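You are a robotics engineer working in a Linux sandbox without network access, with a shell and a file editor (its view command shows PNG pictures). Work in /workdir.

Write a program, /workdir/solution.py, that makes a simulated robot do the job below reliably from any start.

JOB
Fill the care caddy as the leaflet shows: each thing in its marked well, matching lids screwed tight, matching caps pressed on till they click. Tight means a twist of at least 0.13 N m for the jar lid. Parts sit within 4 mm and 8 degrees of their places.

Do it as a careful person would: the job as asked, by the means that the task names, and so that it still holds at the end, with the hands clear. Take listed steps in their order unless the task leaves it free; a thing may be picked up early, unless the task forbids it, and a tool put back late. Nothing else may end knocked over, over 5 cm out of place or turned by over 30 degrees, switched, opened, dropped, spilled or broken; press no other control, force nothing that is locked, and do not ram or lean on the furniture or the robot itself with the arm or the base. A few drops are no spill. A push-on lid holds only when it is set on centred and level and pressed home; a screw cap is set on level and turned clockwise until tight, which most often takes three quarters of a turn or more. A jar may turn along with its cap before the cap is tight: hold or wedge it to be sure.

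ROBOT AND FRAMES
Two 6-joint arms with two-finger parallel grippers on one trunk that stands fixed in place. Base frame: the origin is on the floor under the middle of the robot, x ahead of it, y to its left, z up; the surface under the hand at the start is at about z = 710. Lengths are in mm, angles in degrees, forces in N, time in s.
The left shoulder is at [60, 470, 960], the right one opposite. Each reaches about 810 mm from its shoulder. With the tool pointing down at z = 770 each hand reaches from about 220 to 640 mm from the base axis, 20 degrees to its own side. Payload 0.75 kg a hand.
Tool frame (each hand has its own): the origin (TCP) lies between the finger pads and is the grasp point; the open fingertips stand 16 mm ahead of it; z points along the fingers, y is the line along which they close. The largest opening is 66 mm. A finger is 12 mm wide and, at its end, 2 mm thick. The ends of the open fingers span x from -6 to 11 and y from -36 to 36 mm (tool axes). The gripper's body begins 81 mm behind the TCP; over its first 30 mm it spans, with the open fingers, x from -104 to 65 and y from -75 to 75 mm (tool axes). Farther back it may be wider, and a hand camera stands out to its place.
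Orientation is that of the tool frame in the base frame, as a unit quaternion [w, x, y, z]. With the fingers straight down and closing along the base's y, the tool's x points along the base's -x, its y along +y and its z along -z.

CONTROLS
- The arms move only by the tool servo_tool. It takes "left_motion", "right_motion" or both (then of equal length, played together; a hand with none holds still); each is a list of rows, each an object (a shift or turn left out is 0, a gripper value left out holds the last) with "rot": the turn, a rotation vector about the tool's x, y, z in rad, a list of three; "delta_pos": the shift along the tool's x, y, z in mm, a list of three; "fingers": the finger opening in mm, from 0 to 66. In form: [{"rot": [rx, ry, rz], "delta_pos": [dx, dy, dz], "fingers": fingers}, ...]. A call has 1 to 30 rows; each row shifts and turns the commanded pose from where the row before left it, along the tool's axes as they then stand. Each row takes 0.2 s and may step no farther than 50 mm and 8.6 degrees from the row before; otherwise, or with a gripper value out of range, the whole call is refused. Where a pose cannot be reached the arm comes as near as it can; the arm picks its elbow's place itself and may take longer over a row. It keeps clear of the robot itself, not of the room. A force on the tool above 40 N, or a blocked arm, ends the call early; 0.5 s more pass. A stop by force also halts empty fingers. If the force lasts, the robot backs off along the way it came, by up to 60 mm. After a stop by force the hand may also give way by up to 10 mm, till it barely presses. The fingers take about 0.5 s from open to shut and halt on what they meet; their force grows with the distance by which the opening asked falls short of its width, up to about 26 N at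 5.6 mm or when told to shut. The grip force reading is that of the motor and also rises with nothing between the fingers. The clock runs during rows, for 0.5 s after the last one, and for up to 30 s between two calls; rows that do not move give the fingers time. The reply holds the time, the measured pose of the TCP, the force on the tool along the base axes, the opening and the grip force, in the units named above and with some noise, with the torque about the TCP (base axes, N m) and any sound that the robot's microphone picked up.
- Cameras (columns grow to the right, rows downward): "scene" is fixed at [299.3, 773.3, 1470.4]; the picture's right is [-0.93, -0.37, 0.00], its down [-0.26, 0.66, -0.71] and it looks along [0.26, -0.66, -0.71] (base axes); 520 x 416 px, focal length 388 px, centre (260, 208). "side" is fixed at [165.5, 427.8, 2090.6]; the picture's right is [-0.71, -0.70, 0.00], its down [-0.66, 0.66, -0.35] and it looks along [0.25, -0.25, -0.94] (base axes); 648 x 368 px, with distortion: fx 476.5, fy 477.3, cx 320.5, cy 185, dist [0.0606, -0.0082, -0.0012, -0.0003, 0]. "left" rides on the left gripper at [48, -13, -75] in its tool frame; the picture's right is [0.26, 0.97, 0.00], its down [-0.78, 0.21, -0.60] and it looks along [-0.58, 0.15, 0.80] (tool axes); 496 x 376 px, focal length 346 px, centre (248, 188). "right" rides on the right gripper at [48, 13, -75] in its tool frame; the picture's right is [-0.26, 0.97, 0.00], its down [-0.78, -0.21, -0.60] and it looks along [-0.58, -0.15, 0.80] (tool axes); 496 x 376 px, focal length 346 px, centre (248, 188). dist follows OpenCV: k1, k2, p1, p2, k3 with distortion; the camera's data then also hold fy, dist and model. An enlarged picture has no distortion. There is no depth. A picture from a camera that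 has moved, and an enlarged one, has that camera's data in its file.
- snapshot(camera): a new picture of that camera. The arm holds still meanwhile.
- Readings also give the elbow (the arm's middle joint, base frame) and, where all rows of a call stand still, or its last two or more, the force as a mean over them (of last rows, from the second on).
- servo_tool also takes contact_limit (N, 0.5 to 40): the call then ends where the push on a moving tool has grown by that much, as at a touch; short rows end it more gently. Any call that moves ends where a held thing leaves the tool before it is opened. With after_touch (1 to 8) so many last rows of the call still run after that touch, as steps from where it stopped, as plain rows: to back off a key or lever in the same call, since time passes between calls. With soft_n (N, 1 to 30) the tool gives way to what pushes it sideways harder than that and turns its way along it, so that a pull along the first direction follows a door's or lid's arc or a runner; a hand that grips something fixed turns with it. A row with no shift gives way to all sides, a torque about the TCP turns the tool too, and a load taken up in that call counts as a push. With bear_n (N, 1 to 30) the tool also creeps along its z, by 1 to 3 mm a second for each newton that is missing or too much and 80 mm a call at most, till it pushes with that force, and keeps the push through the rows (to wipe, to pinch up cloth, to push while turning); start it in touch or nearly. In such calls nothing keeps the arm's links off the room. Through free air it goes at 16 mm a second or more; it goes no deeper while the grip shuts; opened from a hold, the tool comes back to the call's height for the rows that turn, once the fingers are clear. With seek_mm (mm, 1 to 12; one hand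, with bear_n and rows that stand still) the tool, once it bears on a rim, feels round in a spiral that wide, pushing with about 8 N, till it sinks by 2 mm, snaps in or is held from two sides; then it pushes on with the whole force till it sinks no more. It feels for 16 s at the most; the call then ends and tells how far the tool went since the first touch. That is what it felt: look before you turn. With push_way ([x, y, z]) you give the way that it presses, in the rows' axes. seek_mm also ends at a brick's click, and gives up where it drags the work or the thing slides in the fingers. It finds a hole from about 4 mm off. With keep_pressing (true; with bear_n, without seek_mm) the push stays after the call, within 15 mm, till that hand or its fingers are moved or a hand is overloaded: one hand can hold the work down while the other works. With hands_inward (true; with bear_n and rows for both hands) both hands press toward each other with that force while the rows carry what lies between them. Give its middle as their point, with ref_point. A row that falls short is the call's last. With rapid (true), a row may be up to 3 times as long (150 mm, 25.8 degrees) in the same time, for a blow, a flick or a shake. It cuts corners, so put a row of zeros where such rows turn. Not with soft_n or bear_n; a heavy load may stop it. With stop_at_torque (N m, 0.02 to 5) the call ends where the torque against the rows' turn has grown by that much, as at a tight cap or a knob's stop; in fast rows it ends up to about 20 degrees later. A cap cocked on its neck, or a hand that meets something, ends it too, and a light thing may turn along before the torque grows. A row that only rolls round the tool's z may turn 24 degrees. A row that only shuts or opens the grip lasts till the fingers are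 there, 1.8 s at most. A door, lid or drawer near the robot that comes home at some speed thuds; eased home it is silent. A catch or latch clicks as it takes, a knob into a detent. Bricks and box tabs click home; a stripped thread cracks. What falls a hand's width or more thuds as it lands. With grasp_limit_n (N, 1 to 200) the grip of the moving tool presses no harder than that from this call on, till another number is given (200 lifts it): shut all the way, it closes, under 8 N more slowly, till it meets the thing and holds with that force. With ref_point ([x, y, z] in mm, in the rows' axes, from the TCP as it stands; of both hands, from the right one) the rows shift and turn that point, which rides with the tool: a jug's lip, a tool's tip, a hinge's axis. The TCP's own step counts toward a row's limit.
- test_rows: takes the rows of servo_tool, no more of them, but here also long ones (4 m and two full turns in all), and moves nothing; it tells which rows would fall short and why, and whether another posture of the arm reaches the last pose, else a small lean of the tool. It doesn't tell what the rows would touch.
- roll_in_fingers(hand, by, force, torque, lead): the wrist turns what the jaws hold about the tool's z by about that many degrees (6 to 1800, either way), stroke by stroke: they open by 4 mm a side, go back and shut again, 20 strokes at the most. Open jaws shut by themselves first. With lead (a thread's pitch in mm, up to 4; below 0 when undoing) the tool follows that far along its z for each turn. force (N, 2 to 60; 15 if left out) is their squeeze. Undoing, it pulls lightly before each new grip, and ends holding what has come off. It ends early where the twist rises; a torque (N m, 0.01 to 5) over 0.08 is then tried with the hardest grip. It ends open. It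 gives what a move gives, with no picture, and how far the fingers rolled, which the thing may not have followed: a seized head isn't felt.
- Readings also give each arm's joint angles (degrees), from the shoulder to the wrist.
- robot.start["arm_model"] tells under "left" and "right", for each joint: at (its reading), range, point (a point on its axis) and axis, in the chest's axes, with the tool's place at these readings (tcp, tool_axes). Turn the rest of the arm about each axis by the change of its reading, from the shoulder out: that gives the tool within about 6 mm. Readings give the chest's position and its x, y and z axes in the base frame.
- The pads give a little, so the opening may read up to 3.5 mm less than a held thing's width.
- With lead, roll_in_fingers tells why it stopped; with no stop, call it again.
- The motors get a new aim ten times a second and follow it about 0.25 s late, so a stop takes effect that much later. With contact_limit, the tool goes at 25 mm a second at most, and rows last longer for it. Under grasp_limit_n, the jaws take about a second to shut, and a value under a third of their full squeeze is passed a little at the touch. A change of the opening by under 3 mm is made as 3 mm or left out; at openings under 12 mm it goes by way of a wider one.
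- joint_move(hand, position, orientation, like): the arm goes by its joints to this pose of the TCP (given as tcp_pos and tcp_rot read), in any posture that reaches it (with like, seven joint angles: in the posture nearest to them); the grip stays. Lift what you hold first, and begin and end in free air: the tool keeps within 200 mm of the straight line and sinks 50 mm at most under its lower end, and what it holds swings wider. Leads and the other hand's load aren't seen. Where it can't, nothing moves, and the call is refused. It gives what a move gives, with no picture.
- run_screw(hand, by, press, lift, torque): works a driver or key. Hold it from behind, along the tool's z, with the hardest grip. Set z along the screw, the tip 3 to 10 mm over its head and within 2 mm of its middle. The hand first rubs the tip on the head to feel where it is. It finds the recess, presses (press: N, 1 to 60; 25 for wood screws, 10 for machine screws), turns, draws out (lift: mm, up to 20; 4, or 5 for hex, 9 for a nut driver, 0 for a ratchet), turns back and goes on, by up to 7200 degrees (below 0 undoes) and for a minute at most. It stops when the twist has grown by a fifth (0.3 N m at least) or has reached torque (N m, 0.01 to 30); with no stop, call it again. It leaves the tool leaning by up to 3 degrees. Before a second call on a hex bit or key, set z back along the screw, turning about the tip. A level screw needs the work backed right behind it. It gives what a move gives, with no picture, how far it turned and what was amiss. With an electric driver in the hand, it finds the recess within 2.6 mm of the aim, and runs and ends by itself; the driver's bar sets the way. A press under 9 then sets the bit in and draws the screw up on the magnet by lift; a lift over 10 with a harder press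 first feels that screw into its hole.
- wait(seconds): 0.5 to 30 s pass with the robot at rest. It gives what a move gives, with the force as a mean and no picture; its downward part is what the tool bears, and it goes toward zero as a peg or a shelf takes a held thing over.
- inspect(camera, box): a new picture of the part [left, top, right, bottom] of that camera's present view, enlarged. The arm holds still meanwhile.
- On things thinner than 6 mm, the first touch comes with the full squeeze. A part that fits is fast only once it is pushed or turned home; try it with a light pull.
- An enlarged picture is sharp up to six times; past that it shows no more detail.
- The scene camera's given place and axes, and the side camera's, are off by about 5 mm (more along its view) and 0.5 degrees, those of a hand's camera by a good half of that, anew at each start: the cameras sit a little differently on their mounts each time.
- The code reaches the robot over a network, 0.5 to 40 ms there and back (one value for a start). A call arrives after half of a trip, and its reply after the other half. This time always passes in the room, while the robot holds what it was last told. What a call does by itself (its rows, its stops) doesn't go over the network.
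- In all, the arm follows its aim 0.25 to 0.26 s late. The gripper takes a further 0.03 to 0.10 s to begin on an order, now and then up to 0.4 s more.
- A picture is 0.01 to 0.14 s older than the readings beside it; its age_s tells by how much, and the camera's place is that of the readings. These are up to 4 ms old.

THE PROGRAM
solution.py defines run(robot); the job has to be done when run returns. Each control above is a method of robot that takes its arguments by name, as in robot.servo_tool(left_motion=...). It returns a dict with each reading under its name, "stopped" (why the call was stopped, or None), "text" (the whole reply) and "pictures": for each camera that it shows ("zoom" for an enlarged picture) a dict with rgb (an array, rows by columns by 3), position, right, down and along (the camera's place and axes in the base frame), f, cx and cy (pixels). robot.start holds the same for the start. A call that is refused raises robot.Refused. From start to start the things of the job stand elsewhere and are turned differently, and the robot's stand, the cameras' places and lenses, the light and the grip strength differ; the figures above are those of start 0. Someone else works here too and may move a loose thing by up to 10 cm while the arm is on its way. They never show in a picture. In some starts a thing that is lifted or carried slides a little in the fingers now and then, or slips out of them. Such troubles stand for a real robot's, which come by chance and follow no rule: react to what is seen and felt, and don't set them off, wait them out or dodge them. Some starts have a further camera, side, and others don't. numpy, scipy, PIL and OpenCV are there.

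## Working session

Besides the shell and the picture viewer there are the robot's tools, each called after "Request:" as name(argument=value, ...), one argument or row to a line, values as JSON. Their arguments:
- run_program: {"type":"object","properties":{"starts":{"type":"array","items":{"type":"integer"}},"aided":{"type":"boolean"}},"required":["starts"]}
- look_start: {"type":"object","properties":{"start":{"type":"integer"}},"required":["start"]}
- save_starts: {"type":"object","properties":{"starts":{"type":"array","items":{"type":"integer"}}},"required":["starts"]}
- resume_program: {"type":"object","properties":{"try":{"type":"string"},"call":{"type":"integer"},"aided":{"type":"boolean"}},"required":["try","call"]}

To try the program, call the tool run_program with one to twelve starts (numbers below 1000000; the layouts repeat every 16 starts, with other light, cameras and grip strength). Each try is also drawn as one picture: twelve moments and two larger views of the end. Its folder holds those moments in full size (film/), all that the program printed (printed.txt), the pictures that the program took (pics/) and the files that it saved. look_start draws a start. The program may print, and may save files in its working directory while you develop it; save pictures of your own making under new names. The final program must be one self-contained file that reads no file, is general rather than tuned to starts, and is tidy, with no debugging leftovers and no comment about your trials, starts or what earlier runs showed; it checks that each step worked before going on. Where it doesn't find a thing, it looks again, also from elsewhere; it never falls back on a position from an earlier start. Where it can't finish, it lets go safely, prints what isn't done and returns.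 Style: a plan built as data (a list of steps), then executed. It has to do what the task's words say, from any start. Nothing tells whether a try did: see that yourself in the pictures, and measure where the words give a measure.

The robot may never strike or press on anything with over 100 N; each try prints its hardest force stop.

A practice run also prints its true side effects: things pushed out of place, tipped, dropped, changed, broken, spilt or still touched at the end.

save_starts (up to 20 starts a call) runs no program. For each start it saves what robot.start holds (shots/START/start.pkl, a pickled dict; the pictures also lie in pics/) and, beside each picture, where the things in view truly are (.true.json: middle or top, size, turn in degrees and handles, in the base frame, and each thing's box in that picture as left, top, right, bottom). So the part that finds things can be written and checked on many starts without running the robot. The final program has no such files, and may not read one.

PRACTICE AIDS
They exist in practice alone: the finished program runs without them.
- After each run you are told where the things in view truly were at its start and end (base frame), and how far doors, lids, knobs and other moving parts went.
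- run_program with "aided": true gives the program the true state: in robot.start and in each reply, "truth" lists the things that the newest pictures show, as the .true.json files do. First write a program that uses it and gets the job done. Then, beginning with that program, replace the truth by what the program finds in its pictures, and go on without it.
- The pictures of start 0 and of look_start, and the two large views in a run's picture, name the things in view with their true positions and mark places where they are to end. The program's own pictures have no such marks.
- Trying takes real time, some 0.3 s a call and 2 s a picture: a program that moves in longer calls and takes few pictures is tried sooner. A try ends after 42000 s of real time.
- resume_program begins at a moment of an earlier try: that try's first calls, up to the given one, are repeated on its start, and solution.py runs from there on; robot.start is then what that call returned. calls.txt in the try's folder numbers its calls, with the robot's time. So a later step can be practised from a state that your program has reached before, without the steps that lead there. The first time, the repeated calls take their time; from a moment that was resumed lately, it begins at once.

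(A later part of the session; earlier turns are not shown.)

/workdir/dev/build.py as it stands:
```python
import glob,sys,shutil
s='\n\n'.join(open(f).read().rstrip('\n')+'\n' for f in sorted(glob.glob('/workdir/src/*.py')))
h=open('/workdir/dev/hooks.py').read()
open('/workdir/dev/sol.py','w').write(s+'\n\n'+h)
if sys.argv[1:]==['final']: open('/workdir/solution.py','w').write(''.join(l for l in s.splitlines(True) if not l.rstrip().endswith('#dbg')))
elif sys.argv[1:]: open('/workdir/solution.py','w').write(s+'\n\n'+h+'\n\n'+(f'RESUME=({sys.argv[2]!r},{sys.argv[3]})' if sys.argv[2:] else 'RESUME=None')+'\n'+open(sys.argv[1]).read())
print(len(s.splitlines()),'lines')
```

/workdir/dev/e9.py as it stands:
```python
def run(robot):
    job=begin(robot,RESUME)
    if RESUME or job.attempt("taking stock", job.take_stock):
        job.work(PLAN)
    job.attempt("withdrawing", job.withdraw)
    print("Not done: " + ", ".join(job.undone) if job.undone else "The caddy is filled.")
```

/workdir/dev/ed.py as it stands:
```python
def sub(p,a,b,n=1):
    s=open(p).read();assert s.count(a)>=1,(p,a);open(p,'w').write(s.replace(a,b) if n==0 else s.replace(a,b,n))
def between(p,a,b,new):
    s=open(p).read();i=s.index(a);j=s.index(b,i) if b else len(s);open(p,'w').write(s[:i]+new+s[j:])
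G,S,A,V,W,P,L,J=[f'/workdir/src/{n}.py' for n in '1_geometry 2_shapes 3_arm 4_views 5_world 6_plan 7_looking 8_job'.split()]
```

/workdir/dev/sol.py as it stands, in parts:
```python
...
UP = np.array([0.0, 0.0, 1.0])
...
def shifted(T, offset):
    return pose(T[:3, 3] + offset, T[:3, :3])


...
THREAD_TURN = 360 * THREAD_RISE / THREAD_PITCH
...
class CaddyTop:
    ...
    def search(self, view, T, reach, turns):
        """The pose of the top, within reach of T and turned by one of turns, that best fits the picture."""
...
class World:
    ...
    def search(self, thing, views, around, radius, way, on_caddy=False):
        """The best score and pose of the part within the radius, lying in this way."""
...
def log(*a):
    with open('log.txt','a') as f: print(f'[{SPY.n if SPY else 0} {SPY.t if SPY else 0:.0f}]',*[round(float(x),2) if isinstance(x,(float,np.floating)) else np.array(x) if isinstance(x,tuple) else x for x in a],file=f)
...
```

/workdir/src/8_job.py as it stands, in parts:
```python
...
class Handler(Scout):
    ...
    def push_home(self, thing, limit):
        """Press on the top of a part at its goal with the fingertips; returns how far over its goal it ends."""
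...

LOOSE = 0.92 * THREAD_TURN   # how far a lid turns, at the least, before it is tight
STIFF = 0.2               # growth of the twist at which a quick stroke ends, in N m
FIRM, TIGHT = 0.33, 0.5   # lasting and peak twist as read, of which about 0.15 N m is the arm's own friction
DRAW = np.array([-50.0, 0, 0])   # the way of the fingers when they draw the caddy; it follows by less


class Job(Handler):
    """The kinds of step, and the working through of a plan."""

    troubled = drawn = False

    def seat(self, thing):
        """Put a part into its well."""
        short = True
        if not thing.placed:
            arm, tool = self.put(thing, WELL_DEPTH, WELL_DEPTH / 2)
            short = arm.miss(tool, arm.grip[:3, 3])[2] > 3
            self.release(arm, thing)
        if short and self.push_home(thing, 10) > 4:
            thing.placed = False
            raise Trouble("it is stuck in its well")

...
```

View /workdir/v/a.png

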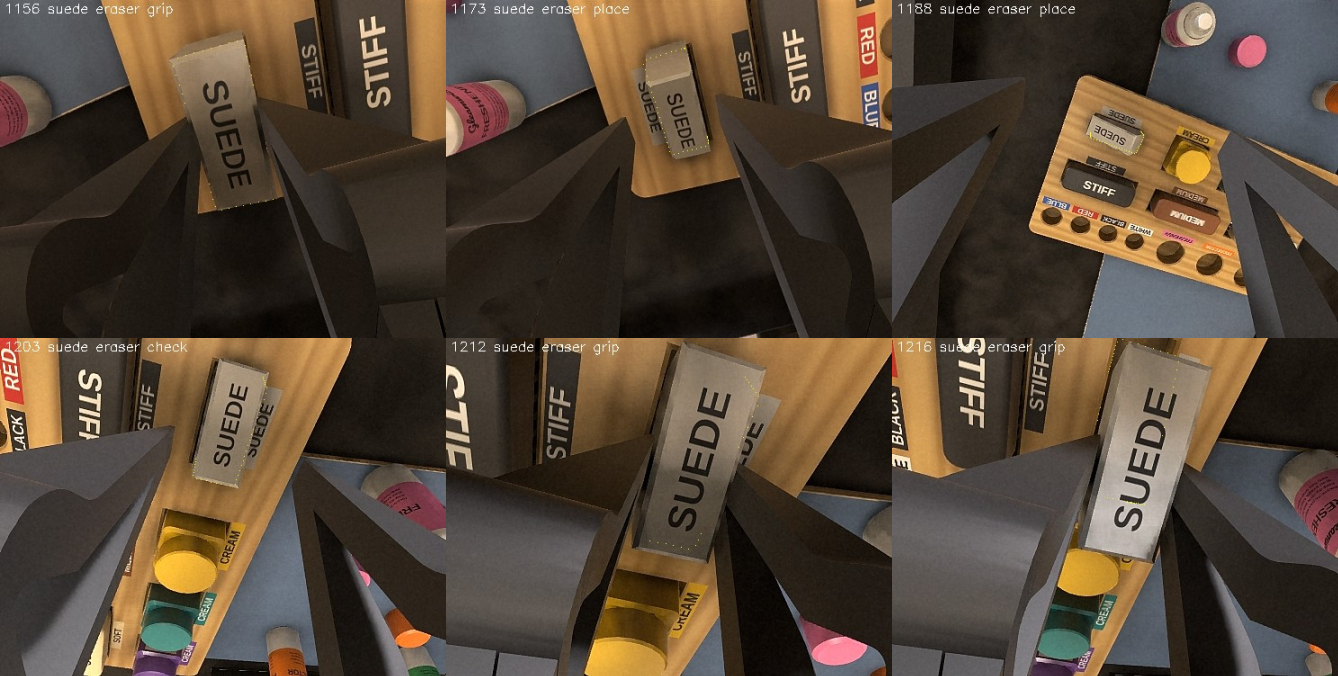

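```bash
cd /workdir; python3 - <<'E'
import sys; sys.path.insert(0,'dev')
from ed import *
sub(J,'''        if short and self.push_home(thing, 10) > 4:
            thing.placed = False
            raise''','''        height = self.push_home(thing, 10) if short else 0
        if height > 4:
            thing.placed, thing.T = False, shifted(thing.T, height * UP)
            raise''')
between(J,"LOOSE = 0.92","\n\nclass Job",'''LOOSE = 0.92 * THREAD_TURN   # how far a lid turns, at the least, before it is tight
STIFF = 0.2   # growth of the twist at which a quick stroke ends, in N m
FIRM, TIGHT = 0.33, 0.5   # lasting and peak twist as read, of which about 0.15 N m is the arm's own friction
DRAW = np.array([-50.0, 0, 0])   # the way of the fingers when they draw the caddy; it follows by less
''')
E
python3 dev/build.py dev/e9.py 041_start257 390
```

```text
2240 lines
```

Request:
resume_program(
  try="041_start257",
  call=390,
)

```text
start 257: the program ran to its end; ended at 2108 s after 1139 calls; force stops 0; side effects: none; picture: runs/042_start257/film.png
truly, at the start (base frame, mm): care caddy middle [461.0, -13.0, 730.0], turned 175.0 degrees; cleaner bottle middle [591.0, 291.0, 763.0], turned 68.0 degrees; protector bottle middle [576.0, 141.0, 763.0], turned 39.0 degrees; freshener bottle middle [381.0, 167.0, 763.0], turned -173.0 degrees; paint dauber middle [600.0, -375.0, 755.0], turned -90.0 degrees; paint dauber middle [600.0, -265.0, 755.0], turned -90.0 degrees; paint dauber middle [600.0, -430.0, 755.0], turned -90.0 degrees; paint dauber middle [600.0, -320.0, 755.0], turned -90.0 degrees; soft sneaker brush middle [515.0, 408.0, 723.0], turned -13.0 degrees; medium sneaker brush middle [320.0, 354.0, 723.0], turned 97.0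 degrees; stiff sneaker brush middle [354.0, 257.0, 734.0], turned -31.0 degrees; cream jar middle [509.0, -322.0, 738.0], turned -143.0 degrees; cream jar middle [602.0, -209.0, 738.0], turned 83.0 degrees; cream jar middle [239.0, -225.0, 732.0], turned -66.0 degrees; suede eraser middle [443.0, -352.0, 735.0], turned 53.0 degrees; spray cap middle [502.0, 300.0, 729.0], turned 58.0 degrees
truly, at the end (base frame, mm): care caddy middle [438.0, -9.0, 730.0], turned 175.0 degrees; cleaner bottle middle [560.0, -89.0, 771.0], turned 33.0 degrees; protector bottle middle [502.0, -85.0, 771.0], turned 43.0 degrees; freshener bottle middle [444.0, -81.0, 771.0], turned -81.0 degrees; paint dauber middle [394.0, -76.0, 763.0], turned -54.0 degrees; paint dauber middle [359.0, -73.0, 763.0], turned -56.0 degrees; paint dauber middle [323.0, -70.0, 763.0], turned -60.0 degrees; paint dauber middle [287.0, -67.0, 763.0], turned -59.0 degrees; soft sneaker brush middle [545.0, -26.0, 744.0], turned 175.0 degrees; medium sneaker brush middle [437.0, -18.0, 744.0], turned 176.0 degrees; stiff sneaker brush middle [330.0, -9.0, 744.0], turned -5.0 degrees; cream jar middle [563.0, 33.0, 746.0], turned -98.0 degrees; cream jar middle [489.0, 39.0, 746.0], turned 172.0 degrees; cream jar middle [416.0, 44.0, 746.0], turned 172.0 degrees; suede eraser middle [330.0, 52.0, 743.0], turned -5.0 degrees; spray cap middle [560.0, -89.0, 811.0], turned -50.0 degrees
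medium brush: the medium brush is not where it was
The caddy is filled.
```

```bash
cd /workdir; grep -E "SAVE .* lid|turned|stiff at|SAVE .* soft" runs/042_start257/log.txt | sed -E 's/ F \[[^]]*\]//; s/  +/ /g' | cut -c1-230; grep "caddy True" runs/042_start257/log.txt | awk '{print $1,$(NF-3),$(NF-2),$(NF-1),$NF}' | awk 'NR%8==1' | head -14; grep -c snap runs/042_start257/log.txt; grep -m2 "drawn\|caddy True" runs/041_start257/log.txt; grep "drawn" runs/041_start257/log.txt
```

```text
[390 0] SAVE 390 purple lid
[417 615] turned 15.06 of 30 M [ 0.06 -0.1 0.06] off [1.32 1. 0.32] 36.1
[435 648] turned 70.07 of 70 M [ 0.01 -0.09 0.17] off [-0.3 0.08 -0.54] 36.7
[451 671] turned 69.91 of 70 M [ 0.03 -0.15 0.14] off [ 0.17 0.78 -1.02] 37.2
[467 696] turned 69.85 of 70 M [0.07 0.05 0.06] off [-0.18 1.86 -0.19] 36.7
[483 721] turned 74.9 of 75 M [ 0.08 -0.1 0.12] off [-0.23 -1.07 -1.01] 36.9
[499 748] turned 75.02 of 75 M [ 0.06 -0.11 0.14] off [ 0.33 0.41 -0.6 ] 36.7
[515 774] turned 74.72 of 75 M [ 0.04 -0.09 0.13] off [ 0.48 1.1 -0.12] 36.9
[537 805] turned 82.09 of 75 SLACK [0.16 0.16 0.16 0.26 0.28 0.2 ] off [ 0.7 0.37 -0.93] 36.9
[567 838] turned 3.78 of 75 TIGHT [0.12 0.34 0.3 0.3 0.3 0.11 0.25 0.33 0.31 0.36 0.36 0.36 0.29 0.43] off [-0.44 -0.18 -0.83] 36.4
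[583 855] turned 1.35 of 75 TIGHT [0.56] off [ 0.25 -0.17 -0.37] 36.4
[588 860] SAVE 588 teal lid
[613 896] turned 25.12 of 30 M [ 0.13 -0.13 0.11] off [ 0.73 0.18 -0.1 ] 36.1
[633 930] turned 129.62 of 130 M [-0.1 -0.09 0.16] off [-0.14 0.27 -1.15] 36.1
[649 958] turned 129.92 of 130 M [-0.02 -0.06 0.16] off [-0.66 -0.54 -1.37] 36.9
[666 985] turned 129.71 of 130 M [-0.12 -0.06 0.2 ] off [ 0.51 0.14 -1.01] 37.2
[698 1022] turned 125.46 of 130 TIGHT [0.19 0.18 0.16 0.23 0.27 0.22 0.3 0.29 0.32 0.31 0.37 0.42 0.39 0.4 0.56] off [ 0.44 -0.12 -1. ] 36.7
[720 1048] turned 7.23 of 130 TIGHT [0.16 0.2 0.17 0.47 0.57] off [ 0.76 0.47 -0.32] 36.4
[725 1054] SAVE 725 yellow lid
[755 1100] turned 80.2 of 80 M [ 0.08 -0.01 0.15] off [ 1.27 -0.74 -0.55] 36.4
[773 1137] turned 239.42 of 240 M [-0.14 0.01 0.16] off [ 0.26 -0.43 -2.38] 36.1
[805 1182] turned 217.07 of 240 TIGHT [0.22 0.21 0.19 0.19 0.2 0.25 0.3 0.33 0.34 0.32 0.38 0.39 0.36 0.46] off [ 0.42 -1.34 -1.64] 36.1
[830 1214] turned 3.37 of 240 TIGHT [0.16 0.34 0.31 0.22 0.23 0.17 0.35 0.48 0.58] off [ 1.43 2.01 -0.51] 36.4
[835 1220] SAVE 835 soft brush
[406 0.68] [433.02 -15.35 175.42]
[475 2.14] [433.98 -15.17 175.57]
[546 1.08] [434.13 -15.41 175.48]
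[641 [434.85 -14.38 175.4 ]
[743 1.02] [434.52 -13.96 175.36]
[907 2.62] [434.78 -13.69 175.15]
[1023 1.72] [434.68 -14.05 175.09]
[1124 0.14] [434.79 -13.85 175.19]
[1249 1.1] [434.46 -13.72 175.13]
[1351 0.13] [435. -13.85 175.04]
[1486 0.39] [435.15 -14.36 175.09]
3
[5 12]    caddy True 0 [999.   912.     0.91] [460.79 -16.51 174.07]
[8 16]    caddy True 0 [1258.   1138.      0.84] [460.59 -15.59 174.84]
[145 243] drawn [-33.81   3.66   3.96] [ 10.4 -12.4  -5.5] [458.68 -17.45 174.95]
```

```bash
cd /workdir; cat > dev/t70.py <<'E'
import re,glob,numpy as np
allv=[]
for f in sorted(glob.glob('runs/0[2-4]*/log.txt')):
    tot=0;v=[]
    for l in open(f):
        if 'SAVE' in l: tot=0
        m=re.search(r'turned (\S+) of (\S+) M \[(.*?)\]',l)
        if m:
            tot+=float(m[1])
            if tot<500 and float(m[1])>25: v.append(float(m[3].split()[2]))
    if v: allv.append((np.median(v),max(v),f[5:17],len(v)))
print(len(allv))
for r in sorted(allv)[-6:]: print(r)
print(sorted(allv)[:3])
print(sorted(round(r[1],2) for r in allv)[-12:])
E
python3 dev/t70.py
```

```text
75
(np.float64(0.17), 0.2, '037_start237', 7)
(np.float64(0.17), 0.21, '030_start221', 7)
(np.float64(0.17), 0.24, '030_start223', 6)
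(np.float64(0.175), 0.2, '033_start224', 8)
(np.float64(0.18), 0.22, '036_start231', 7)
(np.float64(0.19), 0.21, '041_start261', 6)
[(np.float64(0.09), 0.17, '041_start258', 7), (np.float64(0.1), 0.17, '036_start228', 6), (np.float64(0.10500000000000001), 0.2, '021_start27/', 8)]
[0.22, 0.23, 0.23, 0.23, 0.24, 0.24, 0.26, 0.26, 0.26, 0.27, 0.3, 0.61]
```

```bash
cd /workdir
rm -rf dev/src_043; cp -r src dev/src_043; python3 dev/build.py final; wc -l solution.py; awk 'length>128{print FILENAME": "FNR": "length}' solution.py; grep -nE "log\(|dbg|open\(|pickle|truth|draw\(|trace\(|save\(|TODO|start [0-9]" solution.py | grep -v "np.log\|slogdet"; python3 -m pyflakes solution.py 2>/dev/null | head; python3 dev/names.py solution.py | grep -v "unused local"; grep -n "#" solution.py | grep -v -- "-----" | sed -E 's/^([0-9]+):.*#/\1 #/' | cut -c1-120 | head -70
```

```text
2240 lines
2196 solution.py
solution.py: 230: 130
solution.py: 244: 129
solution.py: 245: 133
solution.py: 1026: 130
solution.py: 1184: 132
solution.py: 1368: 133
solution.py: 1470: 129
868:        T, spread = self.caddy, math.sqrt(np.trace(doubt[:2, :2]) + 120 ** 2 * doubt[5, 5])
1611:    def withdraw(self):
1691:        self.withdraw()
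never used: []
unknown attrs: ['_replace', 'action', 'cost', 'grasp', 'opening', 'part', 'spin']
longest line 133
249 # how high a closed lid or cap sits on the part that it closes
250 # height and half sizes of a rough zone
251 # and of its plain counterpart
252 # a loose lid stands that much higher
255 # What stands around the mat: x and y ranges from the mat's middle, and the height over the table.
257 # the mat itself
258 # parcel
259 # shoe box
260 # leaflet
261 # tray
262 # cloth
263 # on which the arms stand
265 # A part: its shape, its colour, and its well (u, v on the caddy's top) or the part that it closes.
289 # How paints look (see log_colour): two chroma values, the brightness and how far that may differ.
313 # a moving joint trails its command by this
314 # errors too small to be worth correcting
325 # base shift, joint offsets, camera shift and turn
326 # evens out the camera's brightness and colour cast
328 # the part held, and its pose in the tool frame
329 # its errand, and the tool's pose when it was taken up
335 # Kinematics
404 # Readings
424 # Moves
571 # rail
572 # spare camera
573 # hand camera
685 # green is best, while it holds
695 # fills lettering
827 # x, y and yaw of the caddy
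926 # its last pose before it was lost
927 # at its goal; and also screwed, pressed or pushed home
928 # no search for it is due
929 # how often it has been lost since it was last in a hand
930 # how far a lid has been screwed on
1034 # Fitting a part's shape to pictures
1116 # one that rolls keeps its axis
1270 # most likely it has not moved
1375 # the middle of the pads, in the tool frame
1376 # the corners of the fingertips
1377 # from a grasp: clear of the part, and with the part in full view
1379 # the tool's pose in the part's frame, and the part's width there
1380 # stop: where the part is set down, or None for its goal
1384 # a lid is turned about the wrist's own axis
1501 # the fingertips may land first
1556 # close to the wall that it is to pull
1570 # plainest first
1572 # the middle and the half sizes of the space that is searched
1573 # the least score of a part that is seen at its goal
1584 # it is no longer where it was last seen
1585 # of the hands in a survey, in the order in which they are tried
1641 # At the start
1704 # Finding parts
1714 # a guess that failed is not simply repeated
1737 # something else nearby may look a little like it
1780 # The offsets that are tried, in turn, where a part does not go in.
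1814 # it may have been mistaken
1852 # the fingers centre it
2002 # how far a lid turns, at the least, before it is tight
2003 # growth of the twist at which a quick stroke ends, in N m
2004 # lasting and peak twist as read, of which about 0.15 N m is the arm's own friction
2005 # the way of the fingers when they draw the caddy; it follows by less
2067 # the pads have been slipping round it
2148 # whatever went wrong, the hands must still be made safe
```

```bash
cd /workdir && ls && wc -l solution.py && awk 'length>128 {print FILENAME": "FNR": "length}' src/*.py; cat dev/build.py; ls runs | tail -20
```

```text
dev
log.txt
pics
runs
shots
solution.py
src
start0
v
2196 solution.py
src/2_shapes.py: 118: 130
src/2_shapes.py: 132: 129
src/2_shapes.py: 133: 133
src/5_world.py: 114: 130
src/5_world.py: 272: 132
src/5_world.py: 381: 141
src/6_plan.py: 37: 133
src/6_plan.py: 139: 129
src/7_looking.py: 154: 144
src/7_looking.py: 155: 142
src/7_looking.py: 197: 168
src/8_job.py: 23: 156
src/8_job.py: 83: 184
src/8_job.py: 97: 184
src/8_job.py: 313: 150
src/8_job.py: 322: 165
src/8_job.py: 324: 156
import glob,sys,shutil
s='\n\n'.join(open(f).read().rstrip('\n')+'\n' for f in sorted(glob.glob('/workdir/src/*.py')))
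h=open('/workdir/dev/hooks.py').read()
open('/workdir/dev/sol.py','w').write(s+'\n\n'+h)
if sys.argv[1:]==['final']: open('/workdir/solution.py','w').write(''.join(l for l in s.splitlines(True) if not l.rstrip().endswith('#dbg')))
elif sys.argv[1:]: open('/workdir/solution.py','w').write(s+'\n\n'+h+'\n\n'+(f'RESUME=({sys.argv[2]!r},{sys.argv[3]})' if sys.argv[2:] else 'RESUME=None')+'\n'+open(sys.argv[1]).read())
print(len(s.splitlines()),'lines')
038_start247
038_start248
039_start249
039_start250
039_start251
039_start252
039_start253
039_start254
039_start255
039_start256
040_start249
041_start257
041_start258
041_start259
041_start260
041_start261
041_start262
041_start263
041_start264
042_start257
```

```bash
cd /workdir && sed -n 1,520p solution.py
```

```text
"""Fill the sneaker care caddy as its leaflet shows.

The hands calibrate themselves on the caddy, find the parts by fitting their shapes to the
pictures of the hand cameras, and then work through PLAN.  Lengths are in mm, angles in degrees.
"""
import math
from collections import namedtuple
from functools import cached_property
from itertools import product, takewhile

import cv2
import numpy as np
from scipy.ndimage import gaussian_filter1d
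from scipy.spatial.transform import Rotation
from scipy.stats import trim_mean


# ---------------------------------------------------------------- geometry

UP = np.array([0.0, 0.0, 1.0])


class Trouble(Exception):
    """Something did not go as meant; the step may be tried again."""


def norm(v, axis=-1):
    return np.sqrt(np.sum(np.square(v), axis=axis))


def unit(v):
    return np.asarray(v) / (norm(v)[..., None] + 1e-12)


def rot(vector):
    """Rotation matrix of a rotation vector in radians."""
    return cv2.Rodrigues(np.asarray(vector, float))[0]


def rot_vector(R):
    return Rotation.from_matrix(R).as_rotvec()


def rot_x(angle):
    c, s = math.cos(math.radians(angle)), math.sin(math.radians(angle))
    return np.array([[1, 0, 0], [0, c, -s], [0, s, c]])


def rot_y(angle):
    c, s = math.cos(math.radians(angle)), math.sin(math.radians(angle))
    return np.array([[c, 0, s], [0, 1, 0], [-s, 0, c]])


def rot_z(angle):
    c, s = math.cos(math.radians(angle)), math.sin(math.radians(angle))
    return np.array([[c, -s, 0], [s, c, 0], [0, 0, 1]])


def pose(position=(0, 0, 0), R=None):
    T = np.eye(4)
    T[:3, 3] = position
    if R is not None:
        T[:3, :3] = R
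    return T


def inverse(T):
    return pose(-T[:3, :3].T @ T[:3, 3], T[:3, :3].T)


def apply(T, points):
    return np.asarray(points) @ T[:3, :3].T + T[:3, 3]


def shifted(T, offset):
    return pose(T[:3, 3] + offset, T[:3, :3])


def nudged(T, step):
    """T moved by a small step (shift, rotation vector) in its own axes."""
    return T @ pose(step[:3], rot(step[3:]))


def step_between(A, B):
    D = inverse(A) @ B
    return np.r_[D[:3, 3], rot_vector(D[:3, :3])]


def alike(A, B, shift, turn):
    """Whether two poses differ by less than that shift and that turn."""
    step = step_between(A, B)
    return norm(step[:3]) < shift and math.degrees(norm(step[3:])) < turn


def blend(A, B, share):
    turn = rot_vector(A[:3, :3].T @ B[:3, :3])
    return pose(A[:3, 3] + share * (B[:3, 3] - A[:3, 3]), A[:3, :3] @ rot(share * turn))


def heading(v):
    return math.degrees(math.atan2(v[1], v[0]))


def angle_between(a, b):
    return math.degrees(math.acos(np.clip(unit(a) @ unit(b), -1, 1)))


def pointing(yaw, lean=0.0):
    """Tool axes for fingers that point down and lean forward along the heading yaw."""
    return rot_z(yaw) @ rot_y(180 - lean)


# ---------------------------------------------------------------- the kit

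TABLE, MAT, CADDY_TOP = 710.0, 716.0, 744.0
MAT_HALF = np.array([135.0, 410.0])
WELL_DEPTH, WELL_PLAY, WELL_BEVEL = 20.0, 0.7, 1.5


class Shape:
    """A solid made of rounded rectangles stacked along z, with its origin under its middle.

    Each ring is (z, half length, half width, corner radius, paint of the band above it).  It looks the
    same when turned by its period (0: by any angle).  Each grip is (the axis along which the fingers
    close, the point between the pads, the width there); the first ones are preferred.  Nips are grips
    with the very fingertips, for when it has fallen over.  Hollow is the radius of an opening underneath.
    """

    def __init__(self, rings, period, grips=(), nips=(), hollow=0):
        self.period, self.grips, self.nips, self.hollow = period, grips, nips, hollow
        self.round = period == 0
        self.spins = np.array([pose(R=rot_z(angle)) for angle in range(0, 360, period or 10)])
        self.rings = np.array([r[:4] for r in rings], float)
        self.height = self.rings[:, 0].max()
        self.half = np.r_[self.rings[:, 1:3].max(0), self.height / 2]
        self.middle = UP * self.height / 2
        self.profile = self.rings + np.outer(np.arange(len(rings)) * 1e-4, [1, 0, 0, 0])
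        bottom = [(0.01, "inside"), (hollow, rings[0][4])] if hollow else [(0.01, rings[0][4])]
        self._mesh([*((0, r, r, r, paint) for r, paint in bottom), *rings, (self.height, 0.01, 0.01, 0.01, None)])

    def _mesh(self, rings):
        angles = np.radians(np.linspace(0, 90, 10)[:-1] if self.round else np.linspace(0, 90, 7))
        arcs = np.concatenate([angles + k * np.pi / 2 for k in range(4)])
        corner = np.repeat([[1, 1], [-1, 1], [-1, -1], [1, -1]], len(angles), 0)
        loop = np.c_[np.cos(arcs), np.sin(arcs)]
        V = np.array([np.c_[corner * [a, b] + 0.999 * r * (loop - corner), np.full(len(arcs), z)]
                      for z, a, b, r, _ in rings])
        W = np.roll(V, -1, 1)
        cross = np.cross(W[1:] - V[:-1], V[1:] - W[:-1])
        self.loops, self.corners = V[1:-1], V[1:-1].reshape(-1, 3)
        self.normals = unit(cross).reshape(-1, 3)
        self.centres = ((V[1:] + V[:-1] + W[1:] + W[:-1]) / 4).reshape(-1, 3)
        self.paints = np.repeat([r[4] for r in rings[:-1]], len(arcs))
        face = np.arange(len(self.normals)).reshape(-1, len(arcs))
        starts = np.r_[V[1:-1].reshape(-1, 3), V[:-1].reshape(-1, 3)]
        ends = np.r_[W[1:-1].reshape(-1, 3), V[1:].reshape(-1, 3)]
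        faces = np.r_[np.c_[face[:-1].ravel(), face[1:].ravel()], np.c_[np.roll(face, 1, 1).ravel(), face.ravel()]]
        length = norm(ends - starts)
        count = np.where(length > 0.8, np.ceil(length / 3), 0).astype(int)
        which = np.repeat(np.arange(len(count)), count)
        share = np.concatenate([(np.arange(n) + 0.5) / n for n in count if n])
        self.edge_points = starts[which] + share[:, None] * (ends - starts)[which]
        self.edge_ways = unit(ends - starts)[which]
        self.edge_faces = faces[which]
        self.edge_lengths = (length / np.maximum(count, 1))[which]
        area = norm(cross).ravel() / 2
        dice = np.random.default_rng(0)
        self.skin_faces = np.searchsorted(np.cumsum(area), (np.arange(400) + 0.5) / 400 * area.sum())
        s, t = dice.random((2, 400, 1))
        low, high = ((A + s * (B - A)) for A, B in (
            (V[:-1].reshape(-1, 3)[self.skin_faces], W[:-1].reshape(-1, 3)[self.skin_faces]),
            (V[1:].reshape(-1, 3)[self.skin_faces], W[1:].reshape(-1, 3)[self.skin_faces])))
        self.skin = low + t * (high - low)
        self.skin_paints = self.paints[self.skin_faces]
        self.patches = {paint: UP * self.skin[self.skin_paints == paint, 2].mean()
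                        for paint in ("own", "dull") if paint in self.skin_paints}

    def rests(self):
        """The ways in which it can lie on a flat top, the likely ones first, with each one's symmetry."""
        side = [(rot_x(90), 360)]
        end = [] if self.period in (0, 90) else [(rot_y(90), 360)]
        return [(np.eye(3), self.period), *side, *end, (rot_x(180), self.period)]

    def lying(self, R, place, level):
        """Its pose with axes R when its middle is over the place and it rests on that level."""
        middle = R @ self.middle
        return pose([place[0] - middle[0], place[1] - middle[1], level - (self.corners @ R[2]).min()], R)

    def distance(self, P):
        """Roughly how far points lie outside the solid (below zero: inside)."""
        z = P[..., 2]
        a, b, r = (np.interp(z, self.profile[:, 0], self.profile[:, k]) for k in (1, 2, 3))
        dx, dy = np.abs(P[..., 0]) - a + r, np.abs(P[..., 1]) - b + r
        side = np.hypot(np.maximum(dx, 0), np.maximum(dy, 0)) + np.minimum(np.maximum(dx, dy), 0) - r
        end = np.abs(z - self.half[2]) - self.half[2]
        return np.hypot(np.maximum(side, 0), np.maximum(end, 0)) + np.minimum(np.maximum(side, end), 0)

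    def hides(self, P, eye, margin=-0.3):
        """Which of the points lie behind the solid as seen from the eye (all in its own frame)."""
        way = unit(eye - P)
        reach = norm(self.half)
        nearest = np.sum((self.middle - P) * way, -1)
        along = np.maximum(nearest - reach, 1.0)[:, None] + 2 * reach * np.linspace(0, 1, 20) ** 1.3
        along = np.minimum(along, norm(eye - P)[:, None])
        return (self.distance(P[:, None] + along[..., None] * way[:, None]) < margin).any(1)

    def facing(self, eye):
        return np.sum((eye - self.centres) * self.normals, 1) > 0

    def outline(self, eye):
        """Indices of the edge points that the eye sees as a rim or as a border between paints."""
        front = self.facing(eye)[self.edge_faces]
        paint = self.paints[self.edge_faces]
        rim = front[:, 0] != front[:, 1]
        seen = np.flatnonzero(rim | (front.all(1) & (paint[:, 0] != paint[:, 1])))
        return seen[~self.hides(self.edge_points[seen], eye)]


def turned(rings, width, grips, nips=(), hollow=0):
    """A round shape from rings (z, radius, paint), its width, and the heights of its grips and of its nips."""
    grips, nips = ([("y", (0, 0, z), width) for z in heights] for heights in (grips, nips))
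    return Shape([(z, r, r, r, paint) for z, r, paint in rings], 0, grips, nips, hollow)


def slab(half_length, half_width, height, corner=1):
    return Shape([(z, half_length, half_width, corner, "own") for z in (0, height)], 360)


JAR = Shape([(0, 19, 19, 4, "own"), (1.2, 20, 20, 5, "own"), (34, 20, 20, 5, "own"), (36, 18, 18, 4, "own"),
             (36, 15.5, 15.5, 15.5, "pale"), (43.6, 15.5, 15.5, 15.5, "pale"), (45, 14, 14, 14, "pale"), (45, 13, 13, 13, "own")],
            90, [("y", (0, 0, 31), 40), ("y", (0, 0, 33), 40), ("y", (0, 0, 22), 40)])
BRUSH = Shape([(0, 38, 11, 2, "any"), (20, 38, 11, 2, "any"), (20, 39.5, 12, 5.5, "own"),
               (21.5, 41, 13.5, 7, "own"), (38, 41, 13.5, 7, "own"), (40, 39, 11.5, 5, "own")],
              180, [("y", (0, 0, 33), 27), ("y", (22, 0, 33), 27), ("y", (-22, 0, 33), 27),
                    *[(axis, (x, 0, 20), 40) for axis in "zZ" for x in (-22, 22)]],
              [("y", (x, 0, 27), 27) for x in (-22, 22)])
ERASER = Shape([(0, 26, 11, 0.5, "own"), (38, 26, 11, 0.5, "own")],
               180, [("y", (0, 0, 32.5), 22), ("x", (0, 0, 32.5), 52), ("y", (12, 0, 32.5), 22), ("y", (-12, 0, 32.5), 22),
                     ("y", (0, 0, 19), 22)],
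               [("x", (0, 0, 19), 52), ("x", (0, 0, 30), 52), ("z", (0, 0, 19), 38), ("Z", (0, 0, 19), 38)])
LID = turned([(0, 19.1, "own"), (12.1, 19.1, "own"), (14, 17.7, "own")], 38, (11, 12.5, 7), (4,), hollow=16)
DAUBER = turned([(0, 10, "any"), (1, 11.1, "any"), (21.8, 11.1, "dull"), (48, 11.1, "any"), (50, 11.2, "own"),
                 (74, 11.2, "own"), (78, 8.7, "own")], 22, (62, 69), (60,))
BOTTLE = turned([(0, 16, "pale"), (1, 17, "pale"), (23, 17, "own"), (65.2, 17, "pale"), (69.4, 17, "pale"), (72.4, 14.2, "pale"),
                 (72.4, 11.3, "pale"), (81, 11.3, "pale"), (83, 9.7, "pale"), (83, 5.9, "pale"), (93, 5.9, "pale"), (94, 5, "pale")],
                34, (54, 63))
CAP = turned([(0, 15.5, "own"), (24, 15.5, "own"), (26, 12.9, "own")], 31, (16, 20), (12,), hollow=12)
CADDY = slab(168, 98, CADDY_TOP - MAT, 10)
SEAT = {LID: 36.0, CAP: 74.0}   # how high a closed lid or cap sits on the part that it closes
ROUGH = {BRUSH: [(height, (45, 15, 6.5)) for height in (10, 30)],     # height and half sizes of a rough zone
         ERASER: [(height, (20, 6, 1)) for height in (38, 0)]}        # and of its plain counterpart
THREAD_PITCH, THREAD_RISE = 4.0, 6.3   # a loose lid stands that much higher
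THREAD_TURN = 360 * THREAD_RISE / THREAD_PITCH

# What stands around the mat: x and y ranges from the mat's middle, and the height over the table.
FURNITURE = [(slab((x1 - x0) / 2, (y1 - y0) / 2, height), pose([(x0 + x1) / 2, (y0 + y1) / 2, TABLE - MAT]))
             for x0, x1, y0, y1, height in [(-135, 135, -410, 410, 6),      # the mat itself
                                            (148, 400, -410, -138, 152),    # parcel
                                            (178, 400, 110, 380, 125),      # shoe box
                                            (198, 400, 15, 465, 400),       # leaflet
                                            (-190, 70, 560, 800, 25),       # tray
                                            (-170, 50, 590, 780, 70)]]      # cloth
PLATFORM = (slab(91, 640, 125), pose([91, 0, TABLE]))   # on which the arms stand

# A part: its shape, its colour, and its well (u, v on the caddy's top) or the part that it closes.
Part = namedtuple("Part", "shape colour well host", defaults=(None, None))
PARTS = {
    "purple jar": Part(JAR, "purple", (-122, -52)),
    "teal jar": Part(JAR, "teal", (-48, -52)),
    "yellow jar": Part(JAR, "yellow", (26, -52)),
    "purple lid": Part(LID, "purple", host="purple jar"),
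    "teal lid": Part(LID, "teal", host="teal jar"),
    "yellow lid": Part(LID, "yellow", host="yellow jar"),
    "soft brush": Part(BRUSH, "tan", (-108, 9)),
    "medium brush": Part(BRUSH, "brown", (0, 9)),
    "stiff brush": Part(BRUSH, "black", (108, 9)),
    "suede eraser": Part(ERASER, "grey", (112, -52)),
    "white dauber": Part(DAUBER, "white", (38, 70)),
    "black dauber": Part(DAUBER, "black", (74, 70)),
    "red dauber": Part(DAUBER, "red", (110, 70)),
    "blue dauber": Part(DAUBER, "blue", (146, 70)),
    "cleaner bottle": Part(BOTTLE, "green", (-128, 70)),
    "protector bottle": Part(BOTTLE, "orange", (-70, 70)),
    "freshener bottle": Part(BOTTLE, "pink", (-12, 70)),
    "green cap": Part(CAP, "green", host="cleaner bottle"),
    "orange cap": Part(CAP, "orange", host="protector bottle"),
    "pink cap": Part(CAP, "pink", host="freshener bottle"),
}
# How paints look (see log_colour): two chroma values, the brightness and how far that may differ.
NEUTRAL = np.float32([0.11, -0.15])
PAINTS = {
    "purple": (0.38, 0.37, 4.3, 0.7), "teal": (-0.58, -0.12, 4.2, 0.7), "yellow": (0.29, -1.2, 4.6, 0.7),
    "green": (-0.49, -0.52, 4.2, 0.7), "orange": (0.66, -0.88, 4.4, 0.7), "pink": (0.63, 0.12, 4.6, 0.7),
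    "red": (1.1, -0.2, 4.4, 0.6), "blue": (-0.28, 0.47, 4.4, 0.6), "brown": (0.46, -0.43, 4.3, 0.6),
    "tan": (0.18, -0.37, 5.0, 0.5), "grey": (0.12, -0.2, 4.8, 0.5), "white": (0.09, -0.14, 5.3, 0.35),
    "black": (0.11, -0.13, 3.85, 0.65), "pale": (0.1, -0.15, 4.95, 0.6), "dull": (0.1, -0.13, 4.5, 0.5),
    "mat": (-0.06, 0.05, 4.55, 0.45),
}
WOOD, MAT_PAINT = (190, 135, 60), (76, 78, 80.5)
LABEL_PAINT = {
    "purple": (105, 65, 110), "teal": (45, 105, 90), "yellow": (205, 155, 30), "tan": (200, 170, 115),
    "brown": (115, 60, 30), "black": (40, 35, 30), "grey": (185, 165, 130), "white": (230, 210, 175),
    "red": (180, 40, 30), "blue": (55, 70, 125), "green": (55, 115, 55), "orange": (205, 95, 30),
    "pink": (210, 100, 115),
}


# ---------------------------------------------------------------- the arms

UPPER_ARM, FOREARM, HAND = np.array([59.55, 0.0, 300.0]), 300.0, 199.75
JOINT_LOW = np.array([-170.0, -100.0, 18.0, -150.0, 8.0, -170.0])
JOINT_HIGH = np.array([170.0, 68.5, 170.0, 150.0, 122.0, 170.0])
JOINT_PLAY = np.array([0.16, 0.75, 0.28, 0.13, 0.08, 0.32])   # a moving joint trails its command by this
JOINT_FINE = np.array([0.04, 0.25, 0.12, 0.15, 0.15, 0.25])   # errors too small to be worth correcting
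OPEN = 66.0


class Arm:
    """One arm: its calibrated kinematics, and moves that allow for the friction in its joints."""

    def __init__(self, robot, side):
        self.robot, self.side = robot, side
        self.sign = -1 if side == "left" else 1
        self.shoulder = np.array([60.0, -470.0 * self.sign, 960.0])
        self.errors = np.zeros(15)   # base shift, joint offsets, camera shift and turn
        self.gain = np.ones(3)   # evens out the camera's brightness and colour cast
        self.lag = np.zeros(6)
        self.load, self.grip = None, None   # the part held, and its pose in the tool frame
        self.hop, self.origin = None, None   # its errand, and the tool's pose when it was taken up
        self.clicked = False
        self.read(robot.start)
        picture = robot.start["pictures"][side]
        self.given_mount = inverse(self.reading) @ camera_pose(picture)

    # Kinematics

    def chain(self, q):
        """Ideal tool pose, and a point on and the direction of each joint's axis."""
        s = self.sign
        R1 = rot_z(s * q[0])
        R2 = R1 @ rot_y(q[1])
        R3 = R2 @ rot_y(q[2])
        R4 = R3 @ rot_z(s * q[3])
        R5 = R4 @ rot_y(q[4])
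        elbow = self.shoulder + R2 @ UPPER_ARM
        wrist = elbow + FOREARM * R3[:, 2]
        T = pose(wrist + HAND * R5[:, 2], R5 @ rot_z(s * q[5]))
        points = np.array([self.shoulder, self.shoulder, elbow, wrist, wrist, wrist])
        return T, points, np.array([s * UP, R1[:, 1], R1[:, 1], s * R3[:, 2], R4[:, 1], s * R5[:, 2]])

    def jacobian(self, q):
        """Shift (mm) and turn (rad) of the tool in base axes for each degree of each joint."""
        T, points, axes = self.chain(q)
        return np.r_[np.cross(axes, T[:3, 3] - points).T, axes.T] * math.radians(1)

    def tool_at(self, q):
        return shifted(self.chain(q + self.errors[3:9])[0], self.errors[:3])

    def joints_for(self, T):
        """The joint readings at which the tool truly has each pose, and how far they keep from their limits."""
        R = T[..., :3, :3]
        x, y, z = np.moveaxis(T[..., :3, 3] - HAND * R[..., 2] - self.shoulder - self.errors[:3], -1, 0)
        upper, crank = norm(UPPER_ARM), math.atan2(UPPER_ARM[0], UPPER_ARM[2])
        bend = np.arccos(np.clip((x * x + y * y + z * z - upper ** 2 - FOREARM ** 2) / (2 * upper * FOREARM), -1, 1))
        waist = np.arctan2(y, x)
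        lift = np.arctan2(np.hypot(x, y), z) - crank - np.arctan2(FOREARM * np.sin(bend), upper + FOREARM * np.cos(bend))
        cw, sw, cp, sp = np.cos(waist), np.sin(waist), np.cos(lift + bend + crank), np.sin(lift + bend + crank)
        forearm = np.array([[cw * cp, sw * cp, -sp], [-sw, cw, 0 * cw], [cw * sp, sw * sp, cp]])
        W = np.moveaxis(forearm, (0, 1), (-2, -1)) @ R
        q = np.stack([self.sign * waist, lift, bend + crank, self.sign * np.arctan2(W[..., 1, 2], W[..., 0, 2]),
                      np.arccos(np.clip(W[..., 2, 2], -1, 1)), self.sign * np.arctan2(W[..., 2, 1], -W[..., 2, 0])], -1)
        q = np.degrees(q) - self.errors[3:9]
        return q, np.minimum(q - JOINT_LOW, JOINT_HIGH - q).min(-1)

    def solve(self, T, slack=0.0):
        q, room = self.joints_for(T)
        return q if room > slack else None

    def reach(self, T):
        q = self.solve(T, -4)
        if q is None:
            raise Trouble(f"the {self.side} arm cannot reach there")
        return q

    def raised(self, q, rise, back=0):
        """Joint readings with the tool higher by rise, and drawn back as far as its reach demands."""
        T = self.tool_at(q)
        inward = unit((self.shoulder - T[:3, 3]) * [1, 1, 0])
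        options = (self.solve(shifted(T, rise * UP + way * inward)) for way in range(back, 200, 8))
        return next((high for high in options if high is not None), q)

    @property
    def tool(self):
        return self.tool_at(self.q)

    @property
    def mount(self):
        return nudged(self.given_mount, self.errors[9:])

    @property
    def has_lost_load(self):
        return self.load is not None and self.width < 6

    # Readings

    def read(self, reply):
        """Take in a reply; the tool's pose is read more finely than the joints and refines them."""
        key = self.side + "_"
        q = np.delete(reply[key + "joint angles"], 2)
        R = Rotation.from_quat(np.roll(reply[key + "tcp_rot"], -1)).as_matrix()
        self.reading = pose(reply[key + "tcp_pos"], R)
        T = self.chain(q)[0]
        weight = np.array([1, 1, 1, 80, 80, 80.0])
        J = self.jacobian(q) * weight[:, None]
        miss = np.r_[self.reading[:3, 3] - T[:3, 3], rot_vector(R @ T[:3, :3].T)] * weight
        self.q = q + np.linalg.solve(J.T @ J + 3 * np.eye(6), J.T @ miss)
        self.width = reply[key + "width"]
        self.squeeze = reply[key + "finger_force"]
        self.force = np.array(reply.get(key + "mean force", reply[key + "ft_force"]))
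        self.moment = np.array(reply[key + "moment"])
        self.stopped = reply.get("stopped")
        self.clicked |= any(sound in str(reply.get("heard")) for sound in ("click", "snap"))

    # Moves

    def play(self, commands, fingers=None, **options):
        """Lead the commanded joints through these values, a row or more each; the fingers move halfway."""
        rows, ends = [], []
        for before, after in zip([self.q + self.lag, *commands], commands):
            step = step_between(self.chain(before)[0], self.chain(after)[0])
            marks = np.linspace(before, after, 2 + int(max(norm(step[:3]) / 40, math.degrees(norm(step[3:])) / 7.5)))
            for A, B in zip(marks, marks[1:]):
                step = step_between(self.chain(A)[0], self.chain(B)[0])
                rows.append({"delta_pos": step[:3].tolist(), "rot": step[3:].tolist()})
                ends.append(B)
        if fingers is not None:
            rows[(len(rows) - 1) // 2]["fingers"] = float(np.clip(fingers, 0, OPEN))
        for first in range(0, len(rows), 30):
            try:
                self.read(self.robot.servo_tool(**{self.side + "_motion": rows[first:first + 30]}, **options))
            except self.robot.Refused as refusal:
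                raise Trouble(f"a move was refused: {refusal}") from refusal
            if self.stopped:
                self.lag = np.zeros(6)
                return False
            self.lag = ends[first:first + 30][-1] - self.q
        return True

    def forget_lag(self):
        """In free air no joint trails its command by more than its play."""
        self.lag = np.clip(self.lag, -JOINT_PLAY, JOINT_PLAY)

    def follow(self, route, fingers=None, free=True, **options):
        """Go through the joint readings of the route; each command leads its joint by the play."""
        commands, lag, anchor, start = [], self.lag, self.q, self.q
        for q in route:
            going = np.abs(q - anchor) > JOINT_FINE
            lag = np.where(going, np.sign(q - anchor) * JOINT_PLAY, lag)
            anchor = np.where(going, q, anchor)
            commands.append(q + lag)
        arrived = self.play(commands, fingers, **options)
        if arrived and free:
            self.lag = np.where(np.abs(self.q - start) > 4 * JOINT_FINE, lag, self.lag)
            self.forget_lag()
        return arrived

    def paced(self, route, pace):
        """Rows along a route of joint readings: at most pace mm each, easing in and out."""
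        route = np.array([self.q, *route])
        tools = [self.chain(q)[0] for q in route]
        steps = np.array([step_between(A, B) for A, B in zip(tools, tools[1:])])
        cost = np.maximum.reduce([norm(steps[:, :3]) / pace, np.degrees(norm(steps[:, 3:])) / 5.5,
                                  np.abs(np.diff(route, axis=0)).max(1) / 7]) + 1e-6
        total = cost.sum()
        count = math.ceil(total) + (2 if total > 2 else 0)
        speed = np.minimum(1, np.minimum(np.arange(1, count + 1), np.arange(count, 0, -1)) / 3)
        marks = np.cumsum(speed) / speed.sum() * total
        return [np.array([np.interp(m, np.r_[0, np.cumsum(cost)], route[:, j]) for j in range(6)]) for m in marks]

    def line(self, poses):
        """Joint readings along the straight ways from here through the poses."""
        route = []
        for A, B in zip([self.tool, *poses], poses):
            step = step_between(A, B)
            count = 1 + int(norm(step[:3]) / 12 + math.degrees(norm(step[3:])) / 6)
            route += [self.reach(blend(A, B, k / count)) for k in range(1, count + 1)]
        return route

    def go(self, route, pace=28.0, **options):
        if not self.follow(self.paced(route, pace), **options):
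            raise Trouble(f"the {self.side} arm was stopped: {self.stopped}")

    def slide(self, poses, pace=12.0, **options):
        self.go(self.line(poses), pace, **options)

    def lift(self, height):
        self.go([self.raised(self.q, rise) for rise in np.linspace(0, height, 5)[1:]], 12)

    def miss(self, T, point):
        """How far a point of the tool lies from where pose T would put it."""
        return apply(self.tool, point) - apply(T, point)

    def steer(self, T, point, down):
        """One short step down, which also brings the tool's point over its place in T, and its axes in line.

        The shoulder sticks when it turns back, so on the way down the other joints make up for it.
        """
        J, tool = self.jacobian(self.q + self.errors[3:9]), self.tool
        J[:3] += np.cross(J[3:].T, tool[:3, :3] @ point).T
        wish = np.r_[-np.clip(self.miss(T, point)[:2], -4, 4), -down, rot_vector(T[:3, :3] @ tool[:3, :3].T)]
        weighted = J.T * np.repeat([1, 75 ** 2], 3)
        for shoulder in (0.7, 1e6):
            step = np.linalg.solve(weighted @ J + np.diag([0.1, shoulder, 0.7, 0.1, 0.1, 0.1]), weighted @ wish)
            if step[1] >= 0 or down < 0:
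                break
        if not self.play([self.q + self.lag + step]):
            raise Trouble(f"the {self.side} arm was stopped: {self.stopped}")

    def sink(self, T, point, floor, push=3.5):
        """Come down toward pose T step by step; returns whether the tool came to bear on something above the floor."""
```

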